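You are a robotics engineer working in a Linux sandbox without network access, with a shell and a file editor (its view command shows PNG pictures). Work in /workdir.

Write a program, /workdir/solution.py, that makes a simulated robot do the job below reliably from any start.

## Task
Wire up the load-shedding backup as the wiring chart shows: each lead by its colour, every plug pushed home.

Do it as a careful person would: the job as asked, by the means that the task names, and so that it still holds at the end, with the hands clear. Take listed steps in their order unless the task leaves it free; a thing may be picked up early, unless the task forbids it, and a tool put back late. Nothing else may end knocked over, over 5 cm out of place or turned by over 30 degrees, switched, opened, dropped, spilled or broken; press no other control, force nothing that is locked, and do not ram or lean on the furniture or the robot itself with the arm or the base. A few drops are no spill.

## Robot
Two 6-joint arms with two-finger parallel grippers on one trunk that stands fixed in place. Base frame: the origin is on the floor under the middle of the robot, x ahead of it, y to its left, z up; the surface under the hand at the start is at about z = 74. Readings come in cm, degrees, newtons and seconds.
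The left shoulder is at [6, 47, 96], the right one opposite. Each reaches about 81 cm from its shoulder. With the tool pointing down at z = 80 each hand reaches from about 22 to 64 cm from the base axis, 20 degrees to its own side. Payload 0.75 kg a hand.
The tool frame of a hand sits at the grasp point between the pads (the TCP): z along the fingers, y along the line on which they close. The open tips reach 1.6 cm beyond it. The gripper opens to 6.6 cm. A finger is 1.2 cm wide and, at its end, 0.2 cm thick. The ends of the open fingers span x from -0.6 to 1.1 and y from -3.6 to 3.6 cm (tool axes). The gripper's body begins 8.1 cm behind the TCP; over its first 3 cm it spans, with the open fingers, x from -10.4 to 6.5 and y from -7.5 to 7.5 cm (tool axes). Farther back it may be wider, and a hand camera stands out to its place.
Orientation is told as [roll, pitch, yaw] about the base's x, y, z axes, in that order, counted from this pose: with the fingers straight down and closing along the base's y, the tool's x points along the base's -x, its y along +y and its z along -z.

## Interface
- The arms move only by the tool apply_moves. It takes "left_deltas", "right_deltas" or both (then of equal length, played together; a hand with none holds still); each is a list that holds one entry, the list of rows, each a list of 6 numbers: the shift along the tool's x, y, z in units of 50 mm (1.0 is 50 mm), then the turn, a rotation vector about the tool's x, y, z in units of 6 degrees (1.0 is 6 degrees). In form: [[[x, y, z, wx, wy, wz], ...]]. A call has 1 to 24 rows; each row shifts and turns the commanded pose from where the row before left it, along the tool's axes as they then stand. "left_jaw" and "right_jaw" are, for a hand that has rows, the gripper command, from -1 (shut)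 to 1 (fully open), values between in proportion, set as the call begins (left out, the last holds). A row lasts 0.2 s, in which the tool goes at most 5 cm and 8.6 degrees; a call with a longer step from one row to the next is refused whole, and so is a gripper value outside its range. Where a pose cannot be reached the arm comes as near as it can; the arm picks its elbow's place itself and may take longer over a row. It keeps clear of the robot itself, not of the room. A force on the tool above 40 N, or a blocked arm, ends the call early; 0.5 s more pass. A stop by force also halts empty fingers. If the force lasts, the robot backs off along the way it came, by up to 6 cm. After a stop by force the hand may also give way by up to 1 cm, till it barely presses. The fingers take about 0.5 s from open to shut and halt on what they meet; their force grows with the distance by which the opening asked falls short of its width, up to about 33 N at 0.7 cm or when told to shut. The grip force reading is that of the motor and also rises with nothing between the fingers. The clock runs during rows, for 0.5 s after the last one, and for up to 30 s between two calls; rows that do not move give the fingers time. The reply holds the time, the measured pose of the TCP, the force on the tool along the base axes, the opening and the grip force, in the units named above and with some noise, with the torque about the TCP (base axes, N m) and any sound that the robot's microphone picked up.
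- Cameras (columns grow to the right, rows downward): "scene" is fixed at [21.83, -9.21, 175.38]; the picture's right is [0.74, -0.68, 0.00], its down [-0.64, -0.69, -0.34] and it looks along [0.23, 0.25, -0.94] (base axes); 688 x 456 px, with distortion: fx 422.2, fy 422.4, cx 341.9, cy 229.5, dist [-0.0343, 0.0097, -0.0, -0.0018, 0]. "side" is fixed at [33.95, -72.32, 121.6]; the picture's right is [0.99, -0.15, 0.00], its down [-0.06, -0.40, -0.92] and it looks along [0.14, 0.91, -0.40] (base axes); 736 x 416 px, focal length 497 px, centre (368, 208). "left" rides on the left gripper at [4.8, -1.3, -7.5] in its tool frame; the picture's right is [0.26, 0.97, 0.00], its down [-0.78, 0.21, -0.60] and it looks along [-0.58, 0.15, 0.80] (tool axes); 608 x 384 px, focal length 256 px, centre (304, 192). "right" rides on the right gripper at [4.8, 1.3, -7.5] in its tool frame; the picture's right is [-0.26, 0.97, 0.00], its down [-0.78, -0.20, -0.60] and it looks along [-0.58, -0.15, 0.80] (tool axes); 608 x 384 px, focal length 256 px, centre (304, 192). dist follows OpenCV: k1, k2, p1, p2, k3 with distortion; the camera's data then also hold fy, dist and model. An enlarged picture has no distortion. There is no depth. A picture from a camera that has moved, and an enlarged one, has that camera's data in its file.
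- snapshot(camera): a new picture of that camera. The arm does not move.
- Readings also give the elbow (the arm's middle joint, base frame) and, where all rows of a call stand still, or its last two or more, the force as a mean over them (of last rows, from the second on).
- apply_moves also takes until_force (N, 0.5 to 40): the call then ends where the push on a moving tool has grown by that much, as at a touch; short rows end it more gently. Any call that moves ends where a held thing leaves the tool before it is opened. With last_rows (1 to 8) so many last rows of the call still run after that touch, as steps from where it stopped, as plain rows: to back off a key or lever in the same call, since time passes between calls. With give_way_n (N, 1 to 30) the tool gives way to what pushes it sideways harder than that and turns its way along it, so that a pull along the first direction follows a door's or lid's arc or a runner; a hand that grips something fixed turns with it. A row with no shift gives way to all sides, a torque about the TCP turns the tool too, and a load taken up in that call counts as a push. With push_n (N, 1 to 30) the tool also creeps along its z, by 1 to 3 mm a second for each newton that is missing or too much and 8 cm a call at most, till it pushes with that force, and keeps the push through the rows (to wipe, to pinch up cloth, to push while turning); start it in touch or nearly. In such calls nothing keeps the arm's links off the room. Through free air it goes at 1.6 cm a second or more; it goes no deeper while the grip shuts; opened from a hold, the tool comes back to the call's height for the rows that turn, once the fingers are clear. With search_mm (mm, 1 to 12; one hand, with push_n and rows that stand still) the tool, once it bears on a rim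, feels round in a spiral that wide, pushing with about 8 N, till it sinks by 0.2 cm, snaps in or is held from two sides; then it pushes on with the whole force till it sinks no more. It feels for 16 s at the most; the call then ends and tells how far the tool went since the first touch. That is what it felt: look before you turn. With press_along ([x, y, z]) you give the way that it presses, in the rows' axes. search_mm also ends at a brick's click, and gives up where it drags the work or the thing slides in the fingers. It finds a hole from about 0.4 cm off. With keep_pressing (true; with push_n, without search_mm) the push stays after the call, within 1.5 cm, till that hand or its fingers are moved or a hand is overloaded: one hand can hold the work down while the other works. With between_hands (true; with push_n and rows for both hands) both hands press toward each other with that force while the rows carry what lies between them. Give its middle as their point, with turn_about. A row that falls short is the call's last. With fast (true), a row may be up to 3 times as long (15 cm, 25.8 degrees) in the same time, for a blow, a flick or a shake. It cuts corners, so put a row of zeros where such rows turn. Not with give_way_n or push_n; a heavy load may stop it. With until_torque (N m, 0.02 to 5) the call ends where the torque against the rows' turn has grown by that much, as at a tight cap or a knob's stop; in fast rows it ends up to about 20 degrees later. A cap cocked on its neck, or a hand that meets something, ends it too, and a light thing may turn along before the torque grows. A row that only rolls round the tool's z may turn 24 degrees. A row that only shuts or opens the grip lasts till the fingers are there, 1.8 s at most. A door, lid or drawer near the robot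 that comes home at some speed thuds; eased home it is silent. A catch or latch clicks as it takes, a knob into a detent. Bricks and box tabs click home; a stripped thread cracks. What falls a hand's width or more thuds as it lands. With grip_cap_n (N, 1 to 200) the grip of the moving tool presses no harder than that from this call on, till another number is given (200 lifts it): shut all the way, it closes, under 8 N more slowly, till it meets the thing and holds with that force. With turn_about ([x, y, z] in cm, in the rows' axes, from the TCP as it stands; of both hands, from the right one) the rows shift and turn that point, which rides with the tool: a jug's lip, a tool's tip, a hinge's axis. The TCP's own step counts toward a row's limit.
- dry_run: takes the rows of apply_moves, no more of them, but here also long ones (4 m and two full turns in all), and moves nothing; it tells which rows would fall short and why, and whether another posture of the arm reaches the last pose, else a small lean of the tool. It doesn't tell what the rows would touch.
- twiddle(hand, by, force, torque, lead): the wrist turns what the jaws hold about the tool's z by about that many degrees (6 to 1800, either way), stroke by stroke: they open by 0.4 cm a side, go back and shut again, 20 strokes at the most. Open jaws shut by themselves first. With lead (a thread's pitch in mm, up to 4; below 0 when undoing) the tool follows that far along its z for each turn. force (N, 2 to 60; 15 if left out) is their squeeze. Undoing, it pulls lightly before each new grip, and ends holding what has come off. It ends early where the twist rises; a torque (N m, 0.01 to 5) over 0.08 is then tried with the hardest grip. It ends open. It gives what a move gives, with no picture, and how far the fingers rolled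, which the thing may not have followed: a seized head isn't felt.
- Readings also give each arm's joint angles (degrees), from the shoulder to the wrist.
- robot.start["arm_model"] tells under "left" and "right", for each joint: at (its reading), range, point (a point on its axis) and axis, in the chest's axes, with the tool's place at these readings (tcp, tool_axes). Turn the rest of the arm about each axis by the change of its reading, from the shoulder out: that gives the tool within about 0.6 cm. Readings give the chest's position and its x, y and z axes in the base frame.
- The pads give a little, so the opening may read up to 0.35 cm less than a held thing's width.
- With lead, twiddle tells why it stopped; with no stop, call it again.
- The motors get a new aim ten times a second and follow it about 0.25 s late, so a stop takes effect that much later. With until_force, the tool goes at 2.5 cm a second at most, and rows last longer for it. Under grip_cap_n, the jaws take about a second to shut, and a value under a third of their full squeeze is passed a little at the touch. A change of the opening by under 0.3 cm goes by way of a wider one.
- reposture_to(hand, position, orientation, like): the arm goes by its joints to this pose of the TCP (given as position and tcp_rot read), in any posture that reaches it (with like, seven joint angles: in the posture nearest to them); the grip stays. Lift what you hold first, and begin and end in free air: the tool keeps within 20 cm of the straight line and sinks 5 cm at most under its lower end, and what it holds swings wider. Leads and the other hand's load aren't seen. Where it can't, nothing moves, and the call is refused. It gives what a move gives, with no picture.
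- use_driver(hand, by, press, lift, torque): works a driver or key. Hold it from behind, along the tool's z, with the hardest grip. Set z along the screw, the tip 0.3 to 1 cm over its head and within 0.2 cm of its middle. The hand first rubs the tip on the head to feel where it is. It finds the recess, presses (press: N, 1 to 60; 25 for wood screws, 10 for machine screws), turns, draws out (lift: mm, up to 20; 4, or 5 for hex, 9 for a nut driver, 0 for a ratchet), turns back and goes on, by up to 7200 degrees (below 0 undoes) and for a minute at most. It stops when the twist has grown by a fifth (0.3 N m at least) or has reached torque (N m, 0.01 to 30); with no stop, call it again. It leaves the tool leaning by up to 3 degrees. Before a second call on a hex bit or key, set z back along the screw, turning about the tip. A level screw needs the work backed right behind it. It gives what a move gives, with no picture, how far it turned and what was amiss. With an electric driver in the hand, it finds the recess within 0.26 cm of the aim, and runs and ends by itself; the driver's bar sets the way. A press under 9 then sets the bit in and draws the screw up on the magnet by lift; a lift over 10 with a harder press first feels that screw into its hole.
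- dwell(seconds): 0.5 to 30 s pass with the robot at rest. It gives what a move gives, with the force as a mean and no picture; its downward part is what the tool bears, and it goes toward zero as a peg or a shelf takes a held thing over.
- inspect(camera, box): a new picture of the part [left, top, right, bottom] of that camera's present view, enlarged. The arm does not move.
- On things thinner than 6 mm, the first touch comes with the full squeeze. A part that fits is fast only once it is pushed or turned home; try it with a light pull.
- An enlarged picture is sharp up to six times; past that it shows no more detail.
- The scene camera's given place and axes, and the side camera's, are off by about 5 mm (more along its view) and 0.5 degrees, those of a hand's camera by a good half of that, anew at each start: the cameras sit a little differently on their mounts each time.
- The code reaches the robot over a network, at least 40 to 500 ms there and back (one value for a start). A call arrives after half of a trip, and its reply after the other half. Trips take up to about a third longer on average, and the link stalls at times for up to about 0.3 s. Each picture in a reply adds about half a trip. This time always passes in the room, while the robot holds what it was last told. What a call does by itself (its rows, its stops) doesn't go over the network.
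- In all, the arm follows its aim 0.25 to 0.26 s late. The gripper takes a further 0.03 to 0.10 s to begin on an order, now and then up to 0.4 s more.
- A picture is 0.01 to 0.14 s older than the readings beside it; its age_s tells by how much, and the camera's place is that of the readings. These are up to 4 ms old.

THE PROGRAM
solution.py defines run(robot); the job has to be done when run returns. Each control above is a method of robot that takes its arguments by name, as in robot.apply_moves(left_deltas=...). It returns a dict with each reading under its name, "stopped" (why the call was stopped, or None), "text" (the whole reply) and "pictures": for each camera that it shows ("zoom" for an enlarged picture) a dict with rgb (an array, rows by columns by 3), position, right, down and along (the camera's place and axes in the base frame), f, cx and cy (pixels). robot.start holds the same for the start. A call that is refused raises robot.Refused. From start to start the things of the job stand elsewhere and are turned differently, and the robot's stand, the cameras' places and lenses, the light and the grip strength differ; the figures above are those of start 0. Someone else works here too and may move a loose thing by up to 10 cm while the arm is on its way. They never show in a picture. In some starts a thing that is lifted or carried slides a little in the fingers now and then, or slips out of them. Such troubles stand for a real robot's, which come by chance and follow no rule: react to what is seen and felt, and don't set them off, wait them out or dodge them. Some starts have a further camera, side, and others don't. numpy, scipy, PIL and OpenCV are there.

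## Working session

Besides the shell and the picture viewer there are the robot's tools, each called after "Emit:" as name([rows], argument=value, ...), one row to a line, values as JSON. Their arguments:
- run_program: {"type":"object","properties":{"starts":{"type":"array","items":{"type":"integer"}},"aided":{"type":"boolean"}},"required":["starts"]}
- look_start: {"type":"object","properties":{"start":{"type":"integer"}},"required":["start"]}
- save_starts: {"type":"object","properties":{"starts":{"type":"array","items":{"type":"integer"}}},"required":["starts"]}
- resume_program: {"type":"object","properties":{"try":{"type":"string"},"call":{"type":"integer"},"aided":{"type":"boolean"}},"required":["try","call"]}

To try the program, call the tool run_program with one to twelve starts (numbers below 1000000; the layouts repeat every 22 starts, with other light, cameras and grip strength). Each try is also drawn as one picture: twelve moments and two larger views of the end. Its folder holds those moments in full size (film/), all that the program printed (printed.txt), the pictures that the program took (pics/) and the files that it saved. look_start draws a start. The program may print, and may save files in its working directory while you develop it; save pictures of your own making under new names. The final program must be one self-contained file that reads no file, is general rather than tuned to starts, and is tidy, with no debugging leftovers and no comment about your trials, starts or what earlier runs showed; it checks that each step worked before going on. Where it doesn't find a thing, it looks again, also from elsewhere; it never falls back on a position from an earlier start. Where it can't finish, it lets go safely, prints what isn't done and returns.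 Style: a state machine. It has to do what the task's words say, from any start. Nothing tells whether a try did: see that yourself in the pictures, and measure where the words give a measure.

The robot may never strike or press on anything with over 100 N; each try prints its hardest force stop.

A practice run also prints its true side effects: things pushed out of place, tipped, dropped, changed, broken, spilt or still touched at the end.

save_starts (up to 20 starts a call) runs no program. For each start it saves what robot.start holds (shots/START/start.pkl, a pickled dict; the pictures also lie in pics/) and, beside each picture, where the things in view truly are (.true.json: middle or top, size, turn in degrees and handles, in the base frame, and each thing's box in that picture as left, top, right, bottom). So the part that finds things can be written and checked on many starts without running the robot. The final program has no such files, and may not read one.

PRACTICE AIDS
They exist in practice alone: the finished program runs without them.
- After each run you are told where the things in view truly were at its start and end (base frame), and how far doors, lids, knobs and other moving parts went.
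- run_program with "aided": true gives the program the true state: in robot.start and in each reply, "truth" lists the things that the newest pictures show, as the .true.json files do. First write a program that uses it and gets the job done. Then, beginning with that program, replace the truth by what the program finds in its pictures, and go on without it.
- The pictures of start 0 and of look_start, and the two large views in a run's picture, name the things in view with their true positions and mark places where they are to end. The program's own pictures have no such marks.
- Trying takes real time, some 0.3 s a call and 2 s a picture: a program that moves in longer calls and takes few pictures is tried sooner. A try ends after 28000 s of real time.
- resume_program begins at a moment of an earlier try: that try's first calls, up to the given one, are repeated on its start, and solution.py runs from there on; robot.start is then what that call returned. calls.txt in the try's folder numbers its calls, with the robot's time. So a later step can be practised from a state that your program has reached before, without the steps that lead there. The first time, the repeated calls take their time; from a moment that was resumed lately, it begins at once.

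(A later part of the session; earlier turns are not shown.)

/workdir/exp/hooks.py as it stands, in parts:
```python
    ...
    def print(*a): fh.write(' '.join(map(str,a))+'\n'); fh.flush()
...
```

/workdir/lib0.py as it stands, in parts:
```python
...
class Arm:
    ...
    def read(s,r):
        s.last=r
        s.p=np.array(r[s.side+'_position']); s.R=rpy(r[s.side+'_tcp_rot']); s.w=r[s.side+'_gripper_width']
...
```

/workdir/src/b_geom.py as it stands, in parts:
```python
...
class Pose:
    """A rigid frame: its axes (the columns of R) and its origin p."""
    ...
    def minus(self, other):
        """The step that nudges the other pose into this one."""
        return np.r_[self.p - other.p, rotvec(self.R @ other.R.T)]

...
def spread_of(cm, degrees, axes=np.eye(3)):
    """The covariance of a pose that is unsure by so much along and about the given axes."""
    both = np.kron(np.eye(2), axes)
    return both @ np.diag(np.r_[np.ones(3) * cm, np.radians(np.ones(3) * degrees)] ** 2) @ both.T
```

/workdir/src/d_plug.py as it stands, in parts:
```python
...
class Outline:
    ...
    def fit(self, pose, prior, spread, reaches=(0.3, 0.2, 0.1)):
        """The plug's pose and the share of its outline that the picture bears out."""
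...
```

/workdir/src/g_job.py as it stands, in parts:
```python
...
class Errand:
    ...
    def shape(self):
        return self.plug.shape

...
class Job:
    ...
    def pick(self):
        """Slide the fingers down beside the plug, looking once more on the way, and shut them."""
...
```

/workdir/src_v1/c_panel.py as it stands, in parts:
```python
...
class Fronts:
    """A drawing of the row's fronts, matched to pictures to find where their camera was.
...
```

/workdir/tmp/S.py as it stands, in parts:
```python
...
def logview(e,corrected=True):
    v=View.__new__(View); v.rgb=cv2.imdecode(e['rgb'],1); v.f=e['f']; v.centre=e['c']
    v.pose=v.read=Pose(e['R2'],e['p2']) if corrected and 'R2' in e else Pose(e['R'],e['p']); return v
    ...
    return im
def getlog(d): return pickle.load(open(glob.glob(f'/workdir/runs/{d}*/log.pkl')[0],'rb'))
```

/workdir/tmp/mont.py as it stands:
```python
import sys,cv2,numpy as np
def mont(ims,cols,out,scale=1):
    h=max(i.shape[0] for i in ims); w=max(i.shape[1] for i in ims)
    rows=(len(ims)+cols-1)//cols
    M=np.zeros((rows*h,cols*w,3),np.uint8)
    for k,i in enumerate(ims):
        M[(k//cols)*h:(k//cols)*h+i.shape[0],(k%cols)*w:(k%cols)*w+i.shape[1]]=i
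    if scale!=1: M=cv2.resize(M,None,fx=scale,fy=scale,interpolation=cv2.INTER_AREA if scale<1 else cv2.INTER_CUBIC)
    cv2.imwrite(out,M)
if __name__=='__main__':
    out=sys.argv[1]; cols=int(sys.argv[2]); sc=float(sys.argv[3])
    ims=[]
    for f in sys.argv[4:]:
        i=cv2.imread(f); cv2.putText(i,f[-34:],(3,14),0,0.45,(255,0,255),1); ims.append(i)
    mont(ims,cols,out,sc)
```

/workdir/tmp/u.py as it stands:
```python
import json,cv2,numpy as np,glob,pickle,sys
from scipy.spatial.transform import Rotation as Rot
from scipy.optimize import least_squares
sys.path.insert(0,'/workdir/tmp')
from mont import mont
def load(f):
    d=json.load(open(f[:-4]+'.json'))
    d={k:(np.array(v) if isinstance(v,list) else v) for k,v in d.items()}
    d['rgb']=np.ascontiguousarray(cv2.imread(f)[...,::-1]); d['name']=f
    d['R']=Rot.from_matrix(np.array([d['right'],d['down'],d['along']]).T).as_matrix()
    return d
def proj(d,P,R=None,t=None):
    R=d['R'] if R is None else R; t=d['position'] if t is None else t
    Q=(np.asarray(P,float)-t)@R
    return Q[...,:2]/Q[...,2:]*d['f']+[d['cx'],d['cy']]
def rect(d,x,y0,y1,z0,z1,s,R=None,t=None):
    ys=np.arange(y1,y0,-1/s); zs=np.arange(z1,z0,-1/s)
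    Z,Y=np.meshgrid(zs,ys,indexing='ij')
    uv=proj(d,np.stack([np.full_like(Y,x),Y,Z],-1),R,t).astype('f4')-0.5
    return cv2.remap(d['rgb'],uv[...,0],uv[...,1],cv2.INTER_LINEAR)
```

```bash
cd /workdir && ls runs/020_start2/pics | sed -n 9,30p | tr '\n' ' '; cat > tmp/t_col.py <<'E'
from S import *
import json,os
F=Fronts()
out={}
for d in sys.argv[1:]:
    L=getlog(d); dd=glob.glob(f'/workdir/runs/{d}')[0]
    js=sorted(f for f in glob.glob(dd+'/pics/*.json') if not os.path.basename(f).startswith('000'))
    print(d,len(L),len(js))
E
python3 tmp/t_col.py 020_start2 020_start5; cat runs/020_start2/pics/*zoom*.json | head -c 600
```

```text
004_zoom.json 004_zoom.png 007_zoom.json 007_zoom.png 009_zoom.json 009_zoom.png 011_zoom.json 011_zoom.png 014_left.json 014_left.png 018_right.json 018_right.png 020_right.json 020_right.png 023_right.json 023_right.png 027_left.json 027_left.png 031_zoom.json 031_zoom.png 036_zoom.json 036_zoom.png 020_start2 179 179
020_start5 161 161
{"position": [26.32, 32.82, 105.09], "right": [-0.258, 0.9661, 0.004], "down": [0.7825, 0.2065, 0.5874], "along": [0.5667, 0.1547, -0.8093], "f": 562.8, "cx": 300.8, "cy": 308.6, "age_s": 0.04}{"position": [25.99, 28.21, 105.55], "right": [-0.2571, 0.9664, -0.0109], "down": [0.7731, 0.2124, 0.5976], "along": [0.5799, 0.1453, -0.8016], "f": 562.8, "cx": 300.8, "cy": 308.6, "age_s": 0.027}{"position": [26.06, -32.75, 105.32], "right": [0.2574, 0.9664, -0.0026], "down": [0.784, -0.2072, 0.5851], "along": [0.5648, -0.1526, -0.8109], "f": 562.8, "cx": 308.3, "cy": 300.9, "age_s": 0.051}{"position":
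```

```bash
cd /workdir && cat > tmp/t_col.py <<'E'
from S import *
import json,os
F=Fronts()
for d in sys.argv[1:]:
    L=getlog(d); dd=glob.glob(f'/workdir/runs/{d}')[0]; out=[]
    js=sorted((f for f in glob.glob(dd+'/pics/*.json') if not os.path.basename(f).startswith('000')),key=lambda f:int(os.path.basename(f).split('_')[0]))
    for e,j in zip(L,js):
        J=json.load(open(j)); read=Pose(Rotation.from_matrix(np.array([J['right'],J['down'],J['along']]).T).as_matrix(),J['position'])
        e['read']=(read.R,read.p)
        if e.get('agree',0)<15: continue
        v=logview(e); P,C,n=F.fit(v,v.pose,spread_of(3,6),(0.4,0.2))
        if n>=15: out.append(dict(n=e['n'],state=e['state'],side=e['side'],q=e['q'],rR=read.R,rp=read.p,R=P.R,p=P.p,C=C,agree=n,eye=(e['tR'].T@e['R'],e['tR'].T@(e['p']-e['tp'])),w=e['w']))
    pickle.dump(out,open(f'/workdir/tmp/bear_{d}.pkl','wb')); pickle.dump([e['read'] for e in L],open(f'/workdir/tmp/read_{d}.pkl','wb')); print(d,len(L),len(js),len(out))
E
(python3 tmp/t_col.py 020_start2 020_start5 020_start0 020_start1 020_start3 & python3 tmp/t_col.py 020_start4 020_start6 020_start12 020_start14 020_start18; wait)
```

```text
020_start2 179 179 82
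020_start5 161 161 63
020_start0 160 160 38
020_start1 143 207 21
020_start3 171 171 63
020_start4 203 203 75
020_start6 176 176 13
020_start12 143 143 21
020_start14 211 211 97
020_start18 222 222 67
```

```bash
cd /workdir && cat > tmp/t_mod.py <<'E'
from S import *
sys.path.insert(0,'/workdir'); from kin import Kin,IDX
def skew(v): return np.array([[0,-v[2],v[1]],[v[2],0,-v[0]],[-v[1],v[0],0]])
def design(b,K,blocks):
    q=np.radians(b['q'])[IDX]; p,R,J=K.fk(q); arm=b['rp']-p
    Jc=J.copy(); Jc[:3]-=skew(arm)@J[3:]
    cols=[]; pri=[]
    def add(M,s): cols.append(M); pri.extend(np.broadcast_to(s,M.shape[1]))
    add(np.eye(6)[:,:3],100)
    rot=lambda A,a:np.vstack([-skew(a)@A,A])
    if 'base' in blocks: add(rot(np.eye(3),arm),.1)
    if 'tool' in blocks: add(rot(R,arm),.1); add(np.vstack([R,0*R]),1)
    if 'joint' in blocks: add(Jc,.05)
    if 'sag' in blocks: add(Jc[:,1:5]*J[2,1:5]/50,.05)
    if 'sin' in blocks: add(Jc*np.sin(q),.03); add(Jc*np.cos(q),.03)
    if 'lin' in blocks: add(Jc*(q-[.5,.3,1.4,0,1,.5]),.03)
    return np.hstack(cols),np.array(pri)
def fit(B,K,blocks):
    As,ys,Ws=[],[],[]
    for b in B:
        A,pri=design(b,K,blocks); y=Pose(b['R'],b['p']).minus(Pose(b['rR'],b['rp']))
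        As.append(A); ys.append(y); Ws.append(np.linalg.inv(b['C']*4+spread_of(.05,.15)))
    w=np.ones(len(B))
    for it in range(5):
        N=sum(k*A.T@W@A for A,W,k in zip(As,Ws,w))+np.diag(pri**-2.); x=np.linalg.solve(N,sum(k*A.T@W@y for A,W,y,k in zip(As,Ws,ys,w)))
        r=np.array([y-A@x for A,y in zip(As,ys)]); chi=np.array([a@W@a for a,W in zip(r,Ws)]); w=1/(1+chi/30)
    return x,r,chi
if __name__=='__main__':
  for n in (2,5,3,4,14,18,0):
    start=pickle.load(open(f'/workdir/shots/{n}/start.pkl','rb'))
    for side in('left','right'):
        B=[b for b in pickle.load(open(f'/workdir/tmp/bear_020_start{n}.pkl','rb')) if b['side']==side and b['agree']>=25]; K=Kin(start,side); s=f'{n} {side} {len(B)}:'
        if len(B)<8: continue
        for blocks in (['base'],['tool'],['base','tool'],['joint','tool'],['joint','tool','sag'],['joint','tool','sag','lin']):
            x,r,chi=fit(B,K,blocks); s+=' | %s %.0f %.2f°'%(''.join(k[0] for k in blocks),np.median(chi),np.degrees(np.median(np.linalg.norm(r[:,3:],axis=1))))
        print(s)
        x,r,chi=fit(B,K,['joint','tool','sag']); print('     tool rot',np.degrees(x[3:6]),'sh',x[6:9],'dq',np.degrees(x[9:15]),'sag',np.degrees(x[15:]))
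E
python3 tmp/t_mod.py
```

```text
2 left 30: | b 17 0.85° | t 18 0.84° | bt 12 0.80° | jt 1 0.23° | jts 1 0.20° | jtsl 0 0.21°
     tool rot [-0.23 -0.26  0.32] sh [-0.17 -0.50 -0.04] dq [-1.34 -0.37  0.07  4.26  0.66 -0.08] sag [-0.11 -0.04  0.80  0.24]
2 right 31: | b 44 0.77° | t 51 1.20° | bt 28 0.80° | jt 0 0.19° | jts 0 0.19° | jtsl 0 0.18°
     tool rot [ 0.03 -0.05 -0.68] sh [ 0.30  0.13 -0.40] dq [-0.90 -0.16  0.09  2.95  0.52 -0.17] sag [ 0.05 -0.03  0.02  0.24]
5 left 15: | b 10 0.48° | t 7 0.49° | bt 3 0.34° | jt 1 0.21° | jts 1 0.20° | jtsl 0 0.19°
     tool rot [-0.15  0.11  3.05] sh [ 0.11  0.10  0.03] dq [ 0.52  0.11 -0.14 -1.05  1.87 -0.76] sag [ 0.17 -0.12 -0.19 -0.17]
5 right 27: | b 4 0.36° | t 1 0.21° | bt 1 0.18° | jt 0 0.14° | jts 0 0.15° | jtsl 0 0.12°
     tool rot [ 0.24 -0.27  1.33] sh [-0.39 -0.05 -0.11] dq [-0.10 -0.56  0.40  0.32 -0.51  0.33] sag [-0.17  0.20  0.15  0.23]
3 left 29: | b 46 1.00° | t 24 0.85° | bt 14 0.57° | jt 1 0.21° | jts 0 0.19° | jtsl 0 0.18°
     tool rot [ 0.20 -0.06  3.08] sh [-0.22 -0.25 -0.21] dq [-0.36  0.10 -0.52  1.14  1.67 -0.77] sag [-0.13 -0.15 -0.67  0.18]
3 right 13: | b 3 0.44° | t 3 0.37° | bt 1 0.21° | jt 0 0.14° | jts 0 0.14° | jtsl 0 0.13°
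     tool rot [-0.03  0.72  1.55] sh [ 0.07 -0.32  0.01] dq [-0.53 -0.33 -0.39  0.90  0.53  0.39] sag [ 0.01  0.01  0.50 -0.26]
4 left 30: | b 1 0.22° | t 1 0.20° | bt 1 0.21° | jt 0 0.19° | jts 0 0.19° | jtsl 0 0.17°
     tool rot [-0.06  0.05  0.11] sh [-0.01 -0.12 -0.31] dq [-0.02 -0.18 -0.02 -0.08  0.22 -0.03] sag [ 0.06  0.03 -0.24 -0.22]
4 right 24: | b 72 1.19° | t 73 1.43° | bt 56 1.27° | jt 0 0.16° | jts 0 0.17° | jtsl 0 0.17°
     tool rot [-0.01 -0.13  0.48] sh [ 0.40  0.12 -0.50] dq [-1.43 -0.33  0.54  4.79 -1.26  0.12] sag [-0.03  0.26  0.94 -0.32]
14 left 16: | b 6 0.32° | t 3 0.25° | bt 3 0.27° | jt 1 0.14° | jts 0 0.12° | jtsl 0 0.10°
     tool rot [ 0.21  0.04  0.55] sh [ 0.29  0.31 -0.09] dq [-0.01  0.17 -0.01  0.20  1.07 -0.14] sag [ 0.36 -0.07 -1.18 -0.35]
14 right 59: | b 19 0.72° | t 12 0.58° | bt 11 0.62° | jt 1 0.24° | jts 1 0.19° | jtsl 0 0.18°
     tool rot [-0.10 -0.25  1.11] sh [ 0.07 -0.47  0.05] dq [ 0.76  1.10 -1.33 -2.92 -0.05  0.28] sag [ 0.21 -1.19 -0.26  0.82]
18 left 26: | b 21 0.82° | t 13 1.01° | bt 11 0.63° | jt 3 0.25° | jts 2 0.25° | jtsl 2 0.24°
     tool rot [-0.16  0.27 -2.00] sh [ 0.05 -0.08 -0.08] dq [-0.25 -0.94  0.92  1.49 -1.55  0.50] sag [-0.21  0.81  0.08 -0.53]
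18 right 28: | b 23 0.84° | t 19 1.10° | bt 14 0.91° | jt 3 0.27° | jts 3 0.25° | jtsl 2 0.23°
     tool rot [ 0.12  0.10 -1.40] sh [ 0.14 -0.15  0.31] dq [-0.35 -0.16 -0.44  1.70 -3.38 -0.35] sag [ 0.09 -0.90 -0.52  1.69]
0 left 12: | b 48 0.89° | t 52 1.07° | bt 17 0.64° | jt 0 0.17° | jts 0 0.18° | jtsl 0 0.16°
     tool rot [ 0.29 -0.04  2.77] sh [ 0.16 -0.16 -0.04] dq [-0.85 -0.17  0.14  2.91 -0.30 -0.69] sag [ 0.05  0.16 -0.15 -0.10]
0 right 19: | b 12 0.55° | t 11 0.55° | bt 6 0.36° | jt 0 0.12° | jts 0 0.12° | jtsl 0 0.11°
     tool rot [-0.24 -0.05 -1.44] sh [-0.15  0.06 -0.25] dq [-0.50 -0.48  0.74  1.38  0.29 -0.36] sag [-0.08  0.34 -0.10 -0.32]
```

```bash
cd /workdir
sed -i 's#{d}\*/log.pkl#{d}/log.pkl#' tmp/S.py
grep -h -B1 "not home" runs/020_start*/trace.txt | grep gap | head -40; for n in 6 0 14; do echo "## $n"; grep -n -i "force" runs/020_start$n/trace.txt | cut -c1-330 | head -4; done
```

```text
   gap BATTERY USB None n34 s0.98 pic 146
   gap FIBRE 9 V None n0 s0.20 pic 149
   gap ROUTER 12 V None n2 s0.21 pic 152
   gap LAMP USB None n0 s0.00 pic 185
   gap BATTERY 9 V None n0 s0.34 pic 187
   gap BATTERY USB None n31 s0.96 pic 148
   gap LAMP USB None n0 s0.17 pic 170
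   gap BATTERY 9 V None n0 s0.19 pic 172
   gap BATTERY 12 V None n0 s0.18 pic 173
   gap BATTERY USB None n40 s0.97 pic 72
   gap FIBRE 9 V None n69 s0.00 pic 75
   gap LAMP USB None n0 s0.00 pic 155
   gap BATTERY 9 V None n0 s0.32 pic 157
   gap BATTERY 12 V None n0 s0.41 pic 158
   gap LAMP USB None n31 s0.00 pic 140
   gap BATTERY USB None n29 s0.88 pic 139
   gap FIBRE 9 V None n3 s0.18 pic 143
   gap ROUTER 12 V None n0 s0.00 pic 145
   gap PHONE LAN None n0 s0.00 pic 147
   gap LAMP USB None n19 s0.97 pic 172
   gap BATTERY 12 V None n33 s0.00 pic 175
   gap LAMP USB None n19 s0.00 pic 129
   gap BATTERY USB None n29 s0.89 pic 131
   gap LAMP USB None n0 s0.00 pic 45
   gap FIBRE 9 V None n0 s0.22 pic 117
## 6
22:   miss carry [9.74 -0.37 6.90 -0.04 0.10 -0.57] at [-22.2 -26.2 5.3] rows 14 q [ 42.7  17.8   0.  123.    0.8  36.   11.3] | right joints allow a turn about the tool's z of: [160.0, -180.0] stops so far: 1, the hardest at 90 N stopped in row 7 (right hand): the force on the tool passed its limit at 90 N (the readings are fro
23:Setback: the right arm was stopped in row 7 (right hand): the force on the tool passed its limit at 90 N (the readings are from after the stop); the commanded pose is now the measured one.
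66:   miss carry [-3.35 -7.70 9.82 -0.00 0.12 0.02] at [-6.1 37.1 2.5] rows 12 q [  9.4  27.6   0.  105.6  -6.9  40.8  12.9] | left joints allow a turn about the tool's z of: [180.0, -160.0] heard: pop stops so far: 2, the hardest at 90 N stopped in row 6 (left hand): the force on the tool passed its limit at 40 N (the readings 
67:Setback: the left arm was stopped in row 6 (left hand): the force on the tool passed its limit at 40 N (the readings are from after the stop); the commanded pose is now the measured one.
## 0
## 14
266:   miss carry [-3.74 8.75 6.40 -0.06 0.01 -0.12] at [-5.8 15.2 5.9] rows 14 q [43.1 38.3  0.  77.4 -4.3 65.8 52.4] | left joints allow a turn about the tool's z of: [220.0, -120.0] heard: pop stops so far: 1, the hardest at 40 N stopped in row 9 (left hand): the force on the tool passed its limit at 40 N (the readings are fr
267:Setback: the left arm was stopped in row 9 (left hand): the force on the tool passed its limit at 40 N (the readings are from after the stop); the commanded pose is now the measured one.
```

```bash
cd /workdir && grep -H -B1 "not home" runs/020_start*/trace.txt | grep gap | sed 's#runs/020_start##; s#/trace.txt##' | head -40 | awk '{print $1,$NF}' | tr '\n' ';'
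```

```text
1- 146;1- 149;1- 152;1- 185;1- 187;14- 148;14- 170;14- 172;14- 173;18- 72;18- 75;18- 155;18- 157;18- 158;3- 140;4- 139;4- 143;4- 145;4- 147;4- 172;4- 175;5- 129;5- 131;6- 45;6- 117;
```

```bash
cd /workdir && sed -n 3,30p runs/020_start6/trace.txt | cut -c1-200; r=runs/020_start; python3 tmp/mont.py tmp/m.png 3 0.75 ${r}1/dbg/144.jpg ${r}1/dbg/146.jpg ${r}1/dbg/148.jpg ${r}1/dbg/149.jpg ${r}18/dbg/072.jpg ${r}18/dbg/075.jpg ${r}4/dbg/139.jpg ${r}4/dbg/172.jpg ${r}3/dbg/140.jpg
```

```text
-- stage t 48.7 pic 13
== yellow -> FIBRE LAN at [-18.7 -24.4] h 34 t 51.8 call 33 
 pick right -8 at [-19.1 -24.1 0.9] h 33 sc 1.00 SHIFT to [-11.1 -26.6] h 0 pic 15
Setback: the yellow plug no longer lies where it was seen.
-- recover t 60.9 pic 16
-- stage t 63.9 pic 16
== yellow -> FIBRE LAN at [-19.1 -24.1] h 33 t 65.7 call 42 
-- survey t 68.2 pic 18
-- stage t 70.9 pic 19
== yellow -> FIBRE LAN at [-19.0 -23.7] h 33 t 74.0 call 48 
 pick right -8 at [-19.1 -24.0 0.6] h 32 sc 1.00 SHIFT to [-11.1 -26.6] h 0 pic 21
Setback: the yellow plug no longer lies where it was seen.
-- recover t 82.8 pic 22
-- stage t 85.8 pic 22
== yellow -> FIBRE LAN at [-19.1 -24.0] h 32 t 87.4 call 57 CORD
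   cord at [-21.8 -25.7] h 33 behind 4.6
 pick_cord right -8 at [-19.1 -24.0 0.8] h 33 sc 1.00 SHIFT to [-11.1 -26.6] h 0 pic 24
   press (2,) from [-21.78 -25.77 2.30] went [0.07 0.05 -0.63] no 2s q45 [ 1.6 26.6]  
   width 0.2
   miss carry [9.74 -0.37 6.90 -0.04 0.10 -0.57] at [-22.2 -26.2 5.3] rows 14 q [ 42.7  17.8   0.  123.    0.8  36.   11.3] | right joints allow a turn about the tool's z of: [160.0, -180.0] stops so 
Setback: the right arm was stopped in row 7 (right hand): the force on the tool passed its limit at 90 N (the readings are from after the stop); the commanded pose is now the measured one.
-- recover t 104.8 pic 24
-- survey t 111.7 pic 24
-- stage t 132.2 pic 29
== yellow -> FIBRE LAN at [-20.1 -24.2] h 40 t 134.6 call 84 
 pick right -8 at [-20.2 -24.5 1.5] h 39 sc 0.94 SHIFT to [-11.1 -24.6] h 0 pic 31
Setback: the yellow plug no longer lies where it was seen.
-- recover t 143.7 pic 32
```

View /workdir/tmp/m.png

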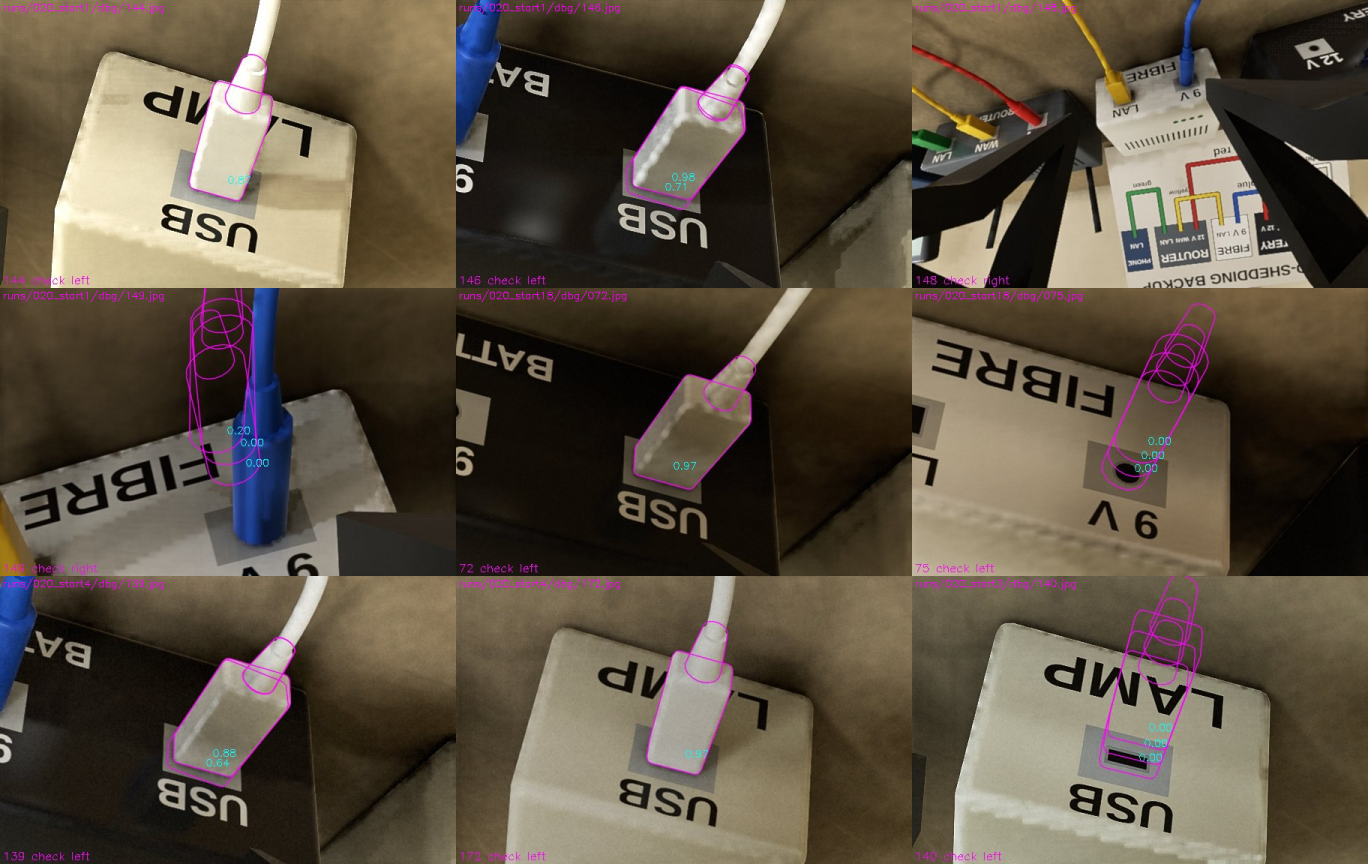

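```bash
cd /workdir && r=runs/020_start6; ls $r/film | head -30 | tr '\n' ' '; sed -n 58,72p $r/calls.txt; python3 tmp/mont.py tmp/m.png 2 1.0 $r/pics/000_scene.png $r/dbg/024.jpg $r/dbg/025.jpg $r/dbg/029.jpg; python3 - <<'E'
import json,glob
for f in glob.glob('/workdir/shots/6/pics/*scene*.true.json'):
    for t in json.load(open(f)): print(str(t)[:200])
E
```

```text
00_0s.png 01_36s.png 02_83s.png 03_128s.png 04_179s.png 05_261s.png 06_409s.png 07_567s.png 08_698s.png 09_822s.png 10_1014s.png 11_1125s.png 58 90.0 s apply_moves
59 90.3 s inspect
60 92.3 s apply_moves
61 93.7 s apply_moves
62 96.2 s apply_moves
63 98.4 s apply_moves
64 100.8 s apply_moves
65 102.7 s apply_moves
66 104.8 s apply_moves
67 105.8 s apply_moves
68 107.4 s apply_moves
69 109.2 s apply_moves
70 111.7 s apply_moves
71 113.8 s apply_moves
72 114.1 s snapshot
time_s
things
```

View /workdir/tmp/m.png

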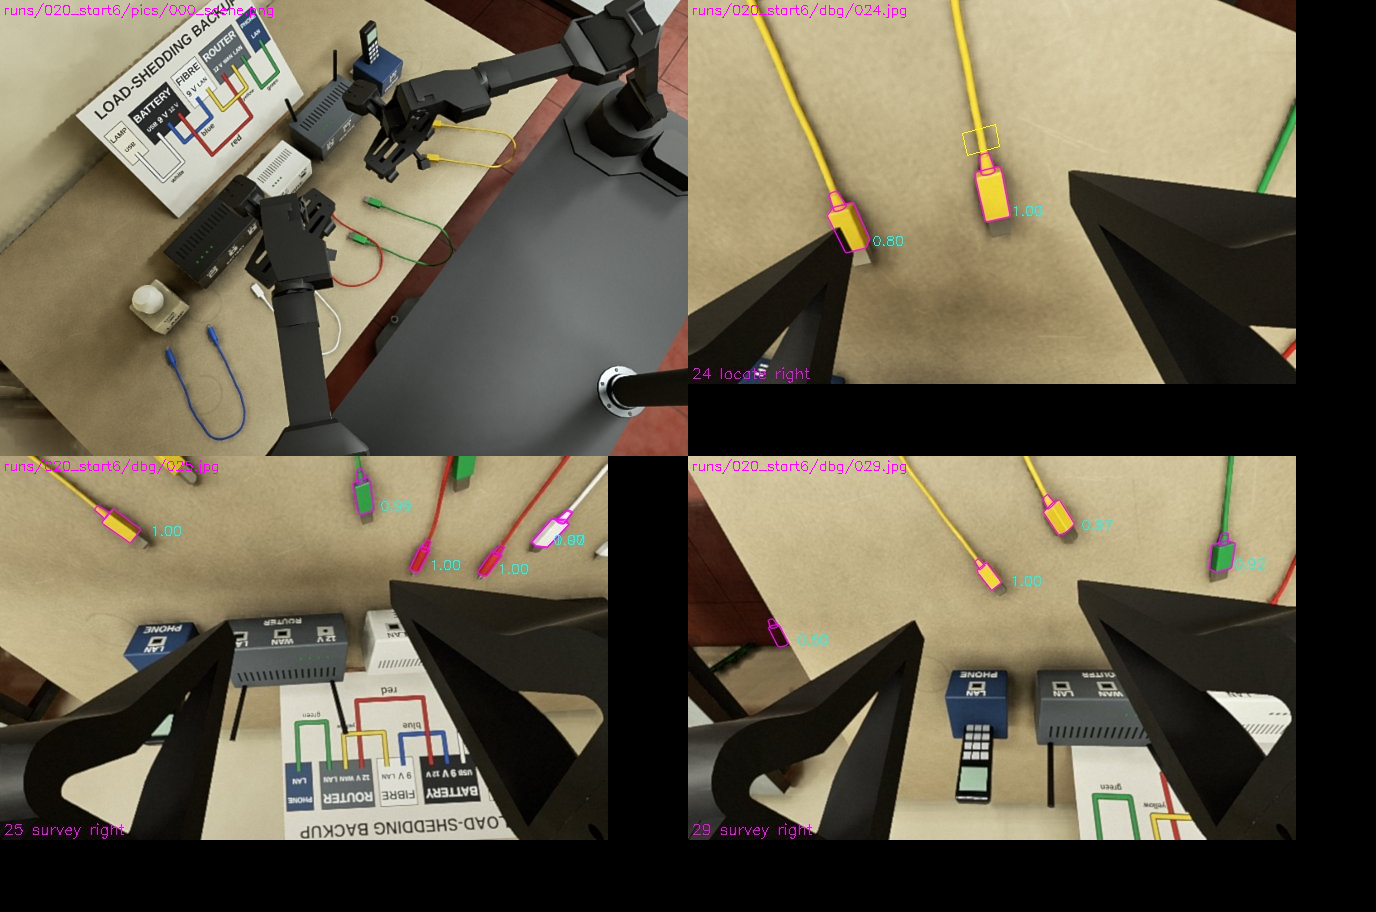

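```bash
cd /workdir && cat > exp/lift.py <<'E'
import numpy as np
def run(robot):
    r=robot.start; print(r['right_position'],r['right_gripper_width'],r['right_contact_force'])
    robot.inspect(camera='scene',box=[380,60,600,206]); robot.snapshot(camera='right')
    for k in range(7):
        r=robot.apply_moves(right_deltas=[[[0,0,-0.15,0,0,0]]*2])
        print(k,r['right_position'],r['right_gripper_width'],r['right_contact_force'],r['stopped'])
        if k in(2,4,6) or r['stopped']: robot.inspect(camera='scene',box=[380,60,600,206])
        if r['stopped']: break
    robot.snapshot(camera='right')
E
cp exp/lift.py solution.py; sed -n 63,66p runs/020_start6/calls.txt
```

```text
63 98.4 s apply_moves
64 100.8 s apply_moves
65 102.7 s apply_moves
66 104.8 s apply_moves
```

Emit:
resume_program(try="020_start6", call=65)

```text
start 6: the program ran to its end; ended at 115 s after 13 calls; force stops 0; side effects: bk yellow lead a is still touched; bk yellow lead is still touched; picture: runs/021_start6/film.png
truly, at the start (base frame, cm): blue lead middle [37.4, 47.6, 74.2]; blue plug middle [49.9, 47.4, 74.6], turned -112.0 degrees; blue plug middle [46.4, 38.9, 74.6], turned -112.0 degrees; white lead middle [33.1, 24.2, 74.2]; white plug middle [45.2, 26.4, 74.4], turned -102.0 degrees; white plug middle [43.5, 17.3, 74.5], turned -102.0 degrees; red lead middle [35.0, 8.5, 74.4]; red plug middle [47.0, 12.2, 74.6], turned -98.0 degrees; red plug middle [45.8, 3.1, 74.6], turned -98.0 degrees; green lead middle [25.9, -3.6, 74.2]; green plug middle [35.8, 4.2, 74.6], turned -73.0 degrees; green plug middle [38.5, -4.7, 74.6], turned -73.0 degrees; yellow lead middle [27.3, -31.9, 74.2]; yellow plug middle [34.9, -21.8, 74.6], turned -58.0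 degrees; yellow plug middle [39.8, -29.6, 74.6], turned -58.0 degrees
truly, at the end (base frame, cm): blue lead middle [37.4, 47.6, 74.2]; blue plug middle [49.9, 47.4, 74.6], turned -112.0 degrees; blue plug middle [46.4, 38.9, 74.6], turned -112.0 degrees; white lead middle [33.1, 24.2, 74.2]; white plug middle [45.2, 26.4, 74.4], turned -102.0 degrees; white plug middle [43.5, 17.3, 74.5], turned -102.0 degrees; red lead middle [35.0, 8.5, 74.4]; red plug middle [47.0, 12.2, 74.6], turned -98.0 degrees; red plug middle [45.8, 3.1, 74.6], turned -98.0 degrees; green lead middle [25.9, -3.6, 74.2]; green plug middle [35.8, 4.2, 74.6], turned -73.0 degrees; green plug middle [38.5, -4.7, 74.6], turned -73.0 degrees; yellow lead middle [27.0, -31.8, 77.2]; yellow plug middle [33.7, -22.2, 83.6], turned -55.0 degrees; yellow plug middle [39.8, -29.6, 74.6], turned -58.0 degrees
[32.21, -22.65, 75.89] 0.2 [-1.7, -1.9, 1.2]
0 [31.88, -22.96, 76.16] 0.2 [1.6, 0.8, -3.5] None
1 [31.94, -22.95, 77.75] 0.2 [3.0, 2.6, -2.5] None
2 [31.83, -23.06, 79.31] 0.2 [2.3, 2.2, -3.1] None
3 [31.69, -23.2, 80.76] 0.2 [1.6, 1.2, -2.8] None
4 [31.54, -23.37, 82.11] 0.2 [2.1, 0.9, -2.1] None
5 [31.18, -23.69, 83.53] 0.22 [1.0, 0.3, -3.0] None
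6 [31.01, -23.86, 85.04] 0.22 [0.0, -0.3, -3.6] None
```

```bash
cd /workdir && cat > exp/lift.py <<'E'
import numpy as np
def run(robot):
    r=robot.start; print(r['text'][:1500])
    robot.inspect(camera='scene',box=[330,0,688,237]); robot.snapshot(camera='right')
E
cp exp/lift.py solution.py
```

```text
(no output)
```

Emit:
resume_program(try="020_start6", call=66)

```text
start 6: the program ran to its end; ended at 106 s after 2 calls; force stops 1, the hardest at 90 N; side effects: bk yellow lead a is still touched; bk yellow lead is still touched; picture: runs/022_start6/film.png
truly, at the start (base frame, cm): blue lead middle [37.4, 47.6, 74.2]; blue plug middle [49.9, 47.4, 74.6], turned -112.0 degrees; blue plug middle [46.4, 38.9, 74.6], turned -112.0 degrees; white lead middle [33.1, 24.2, 74.2]; white plug middle [45.2, 26.4, 74.4], turned -102.0 degrees; white plug middle [43.5, 17.3, 74.5], turned -102.0 degrees; red lead middle [35.0, 8.5, 74.4]; red plug middle [47.0, 12.2, 74.6], turned -98.0 degrees; red plug middle [45.8, 3.1, 74.6], turned -98.0 degrees; green lead middle [25.9, -3.6, 74.2]; green plug middle [35.8, 4.2, 74.6], turned -73.0 degrees; green plug middle [38.5, -4.7, 74.6], turned -73.0 degrees; yellow lead middle [27.3, -31.9, 74.2]; yellow plug middle [34.9, -21.8, 74.6], turned -58.0 degrees; yellow plug middle [39.8, -29.6, 74.6], turned -58.0 degrees
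truly, at the end (base frame, cm): blue lead middle [37.4, 47.6, 74.2]; blue plug middle [49.9, 47.4, 74.6], turned -112.0 degrees; blue plug middle [46.4, 38.9, 74.6], turned -112.0 degrees; white lead middle [33.1, 24.2, 74.2]; white plug middle [45.2, 26.4, 74.4], turned -102.0 degrees; white plug middle [43.5, 17.3, 74.5], turned -102.0 degrees; red lead middle [35.0, 8.5, 74.4]; red plug middle [47.0, 12.2, 74.6], turned -98.0 degrees; red plug middle [45.8, 3.1, 74.6], turned -98.0 degrees; green lead middle [25.9, -3.6, 74.2]; green plug middle [35.8, 4.2, 74.6], turned -73.0 degrees; green plug middle [38.5, -4.7, 74.6], turned -73.0 degrees; yellow lead middle [27.5, -32.4, 75.6]; yellow plug middle [33.4, -22.1, 76.2], turned -50.0 degrees; yellow plug middle [39.8, -29.6, 74.6], turned -54.0 degrees
time_s: 104.8
left_position: [31.05, 35.93, 98.03]
left_tcp_rot: [2.2, -9.6, -0.4]
left_contact_force: [0.5, -1.4, 0.9]
left_ft_torque: [0.03, 0.12, 0.01]
left_gripper_width: 6.61
left_grasp_force: 0.0
left_joint angles: [28.6, -18.8, 0.0, 125.4, -7.1, 66.1, 30.9]
left_elbow: [2.5, 48.91, 126.29]
right_position: [31.59, -23.22, 79.57]
right_tcp_rot: [1.1, -3.1, 30.7]
right_contact_force: [2.2, 1.9, 0.8]
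right_ft_torque: [-0.1, 0.05, -0.01]
right_gripper_width: 0.42
right_grasp_force: 31.2
right_joint angles: [42.7, 17.8, 0.0, 123.0, 0.8, 36.0, 11.3]
right_elbow: [16.92, -37.01, 122.78]
right joints allow a turn about the tool's z of: [160.0, -180.0]
chest position: [0.01, -0.0, 96.01]
chest axes: [[1.0, 0.0, 0.0], [0.0, 1.0, 0.0], [0.0, 0.0, 1.0]]
stops so far: 1, the hardest at 90 N
stopped in row 7 (right hand): the force on the tool passed its limit at 90 N (the readings are from after the stop); the commanded pose is now the measured one
```

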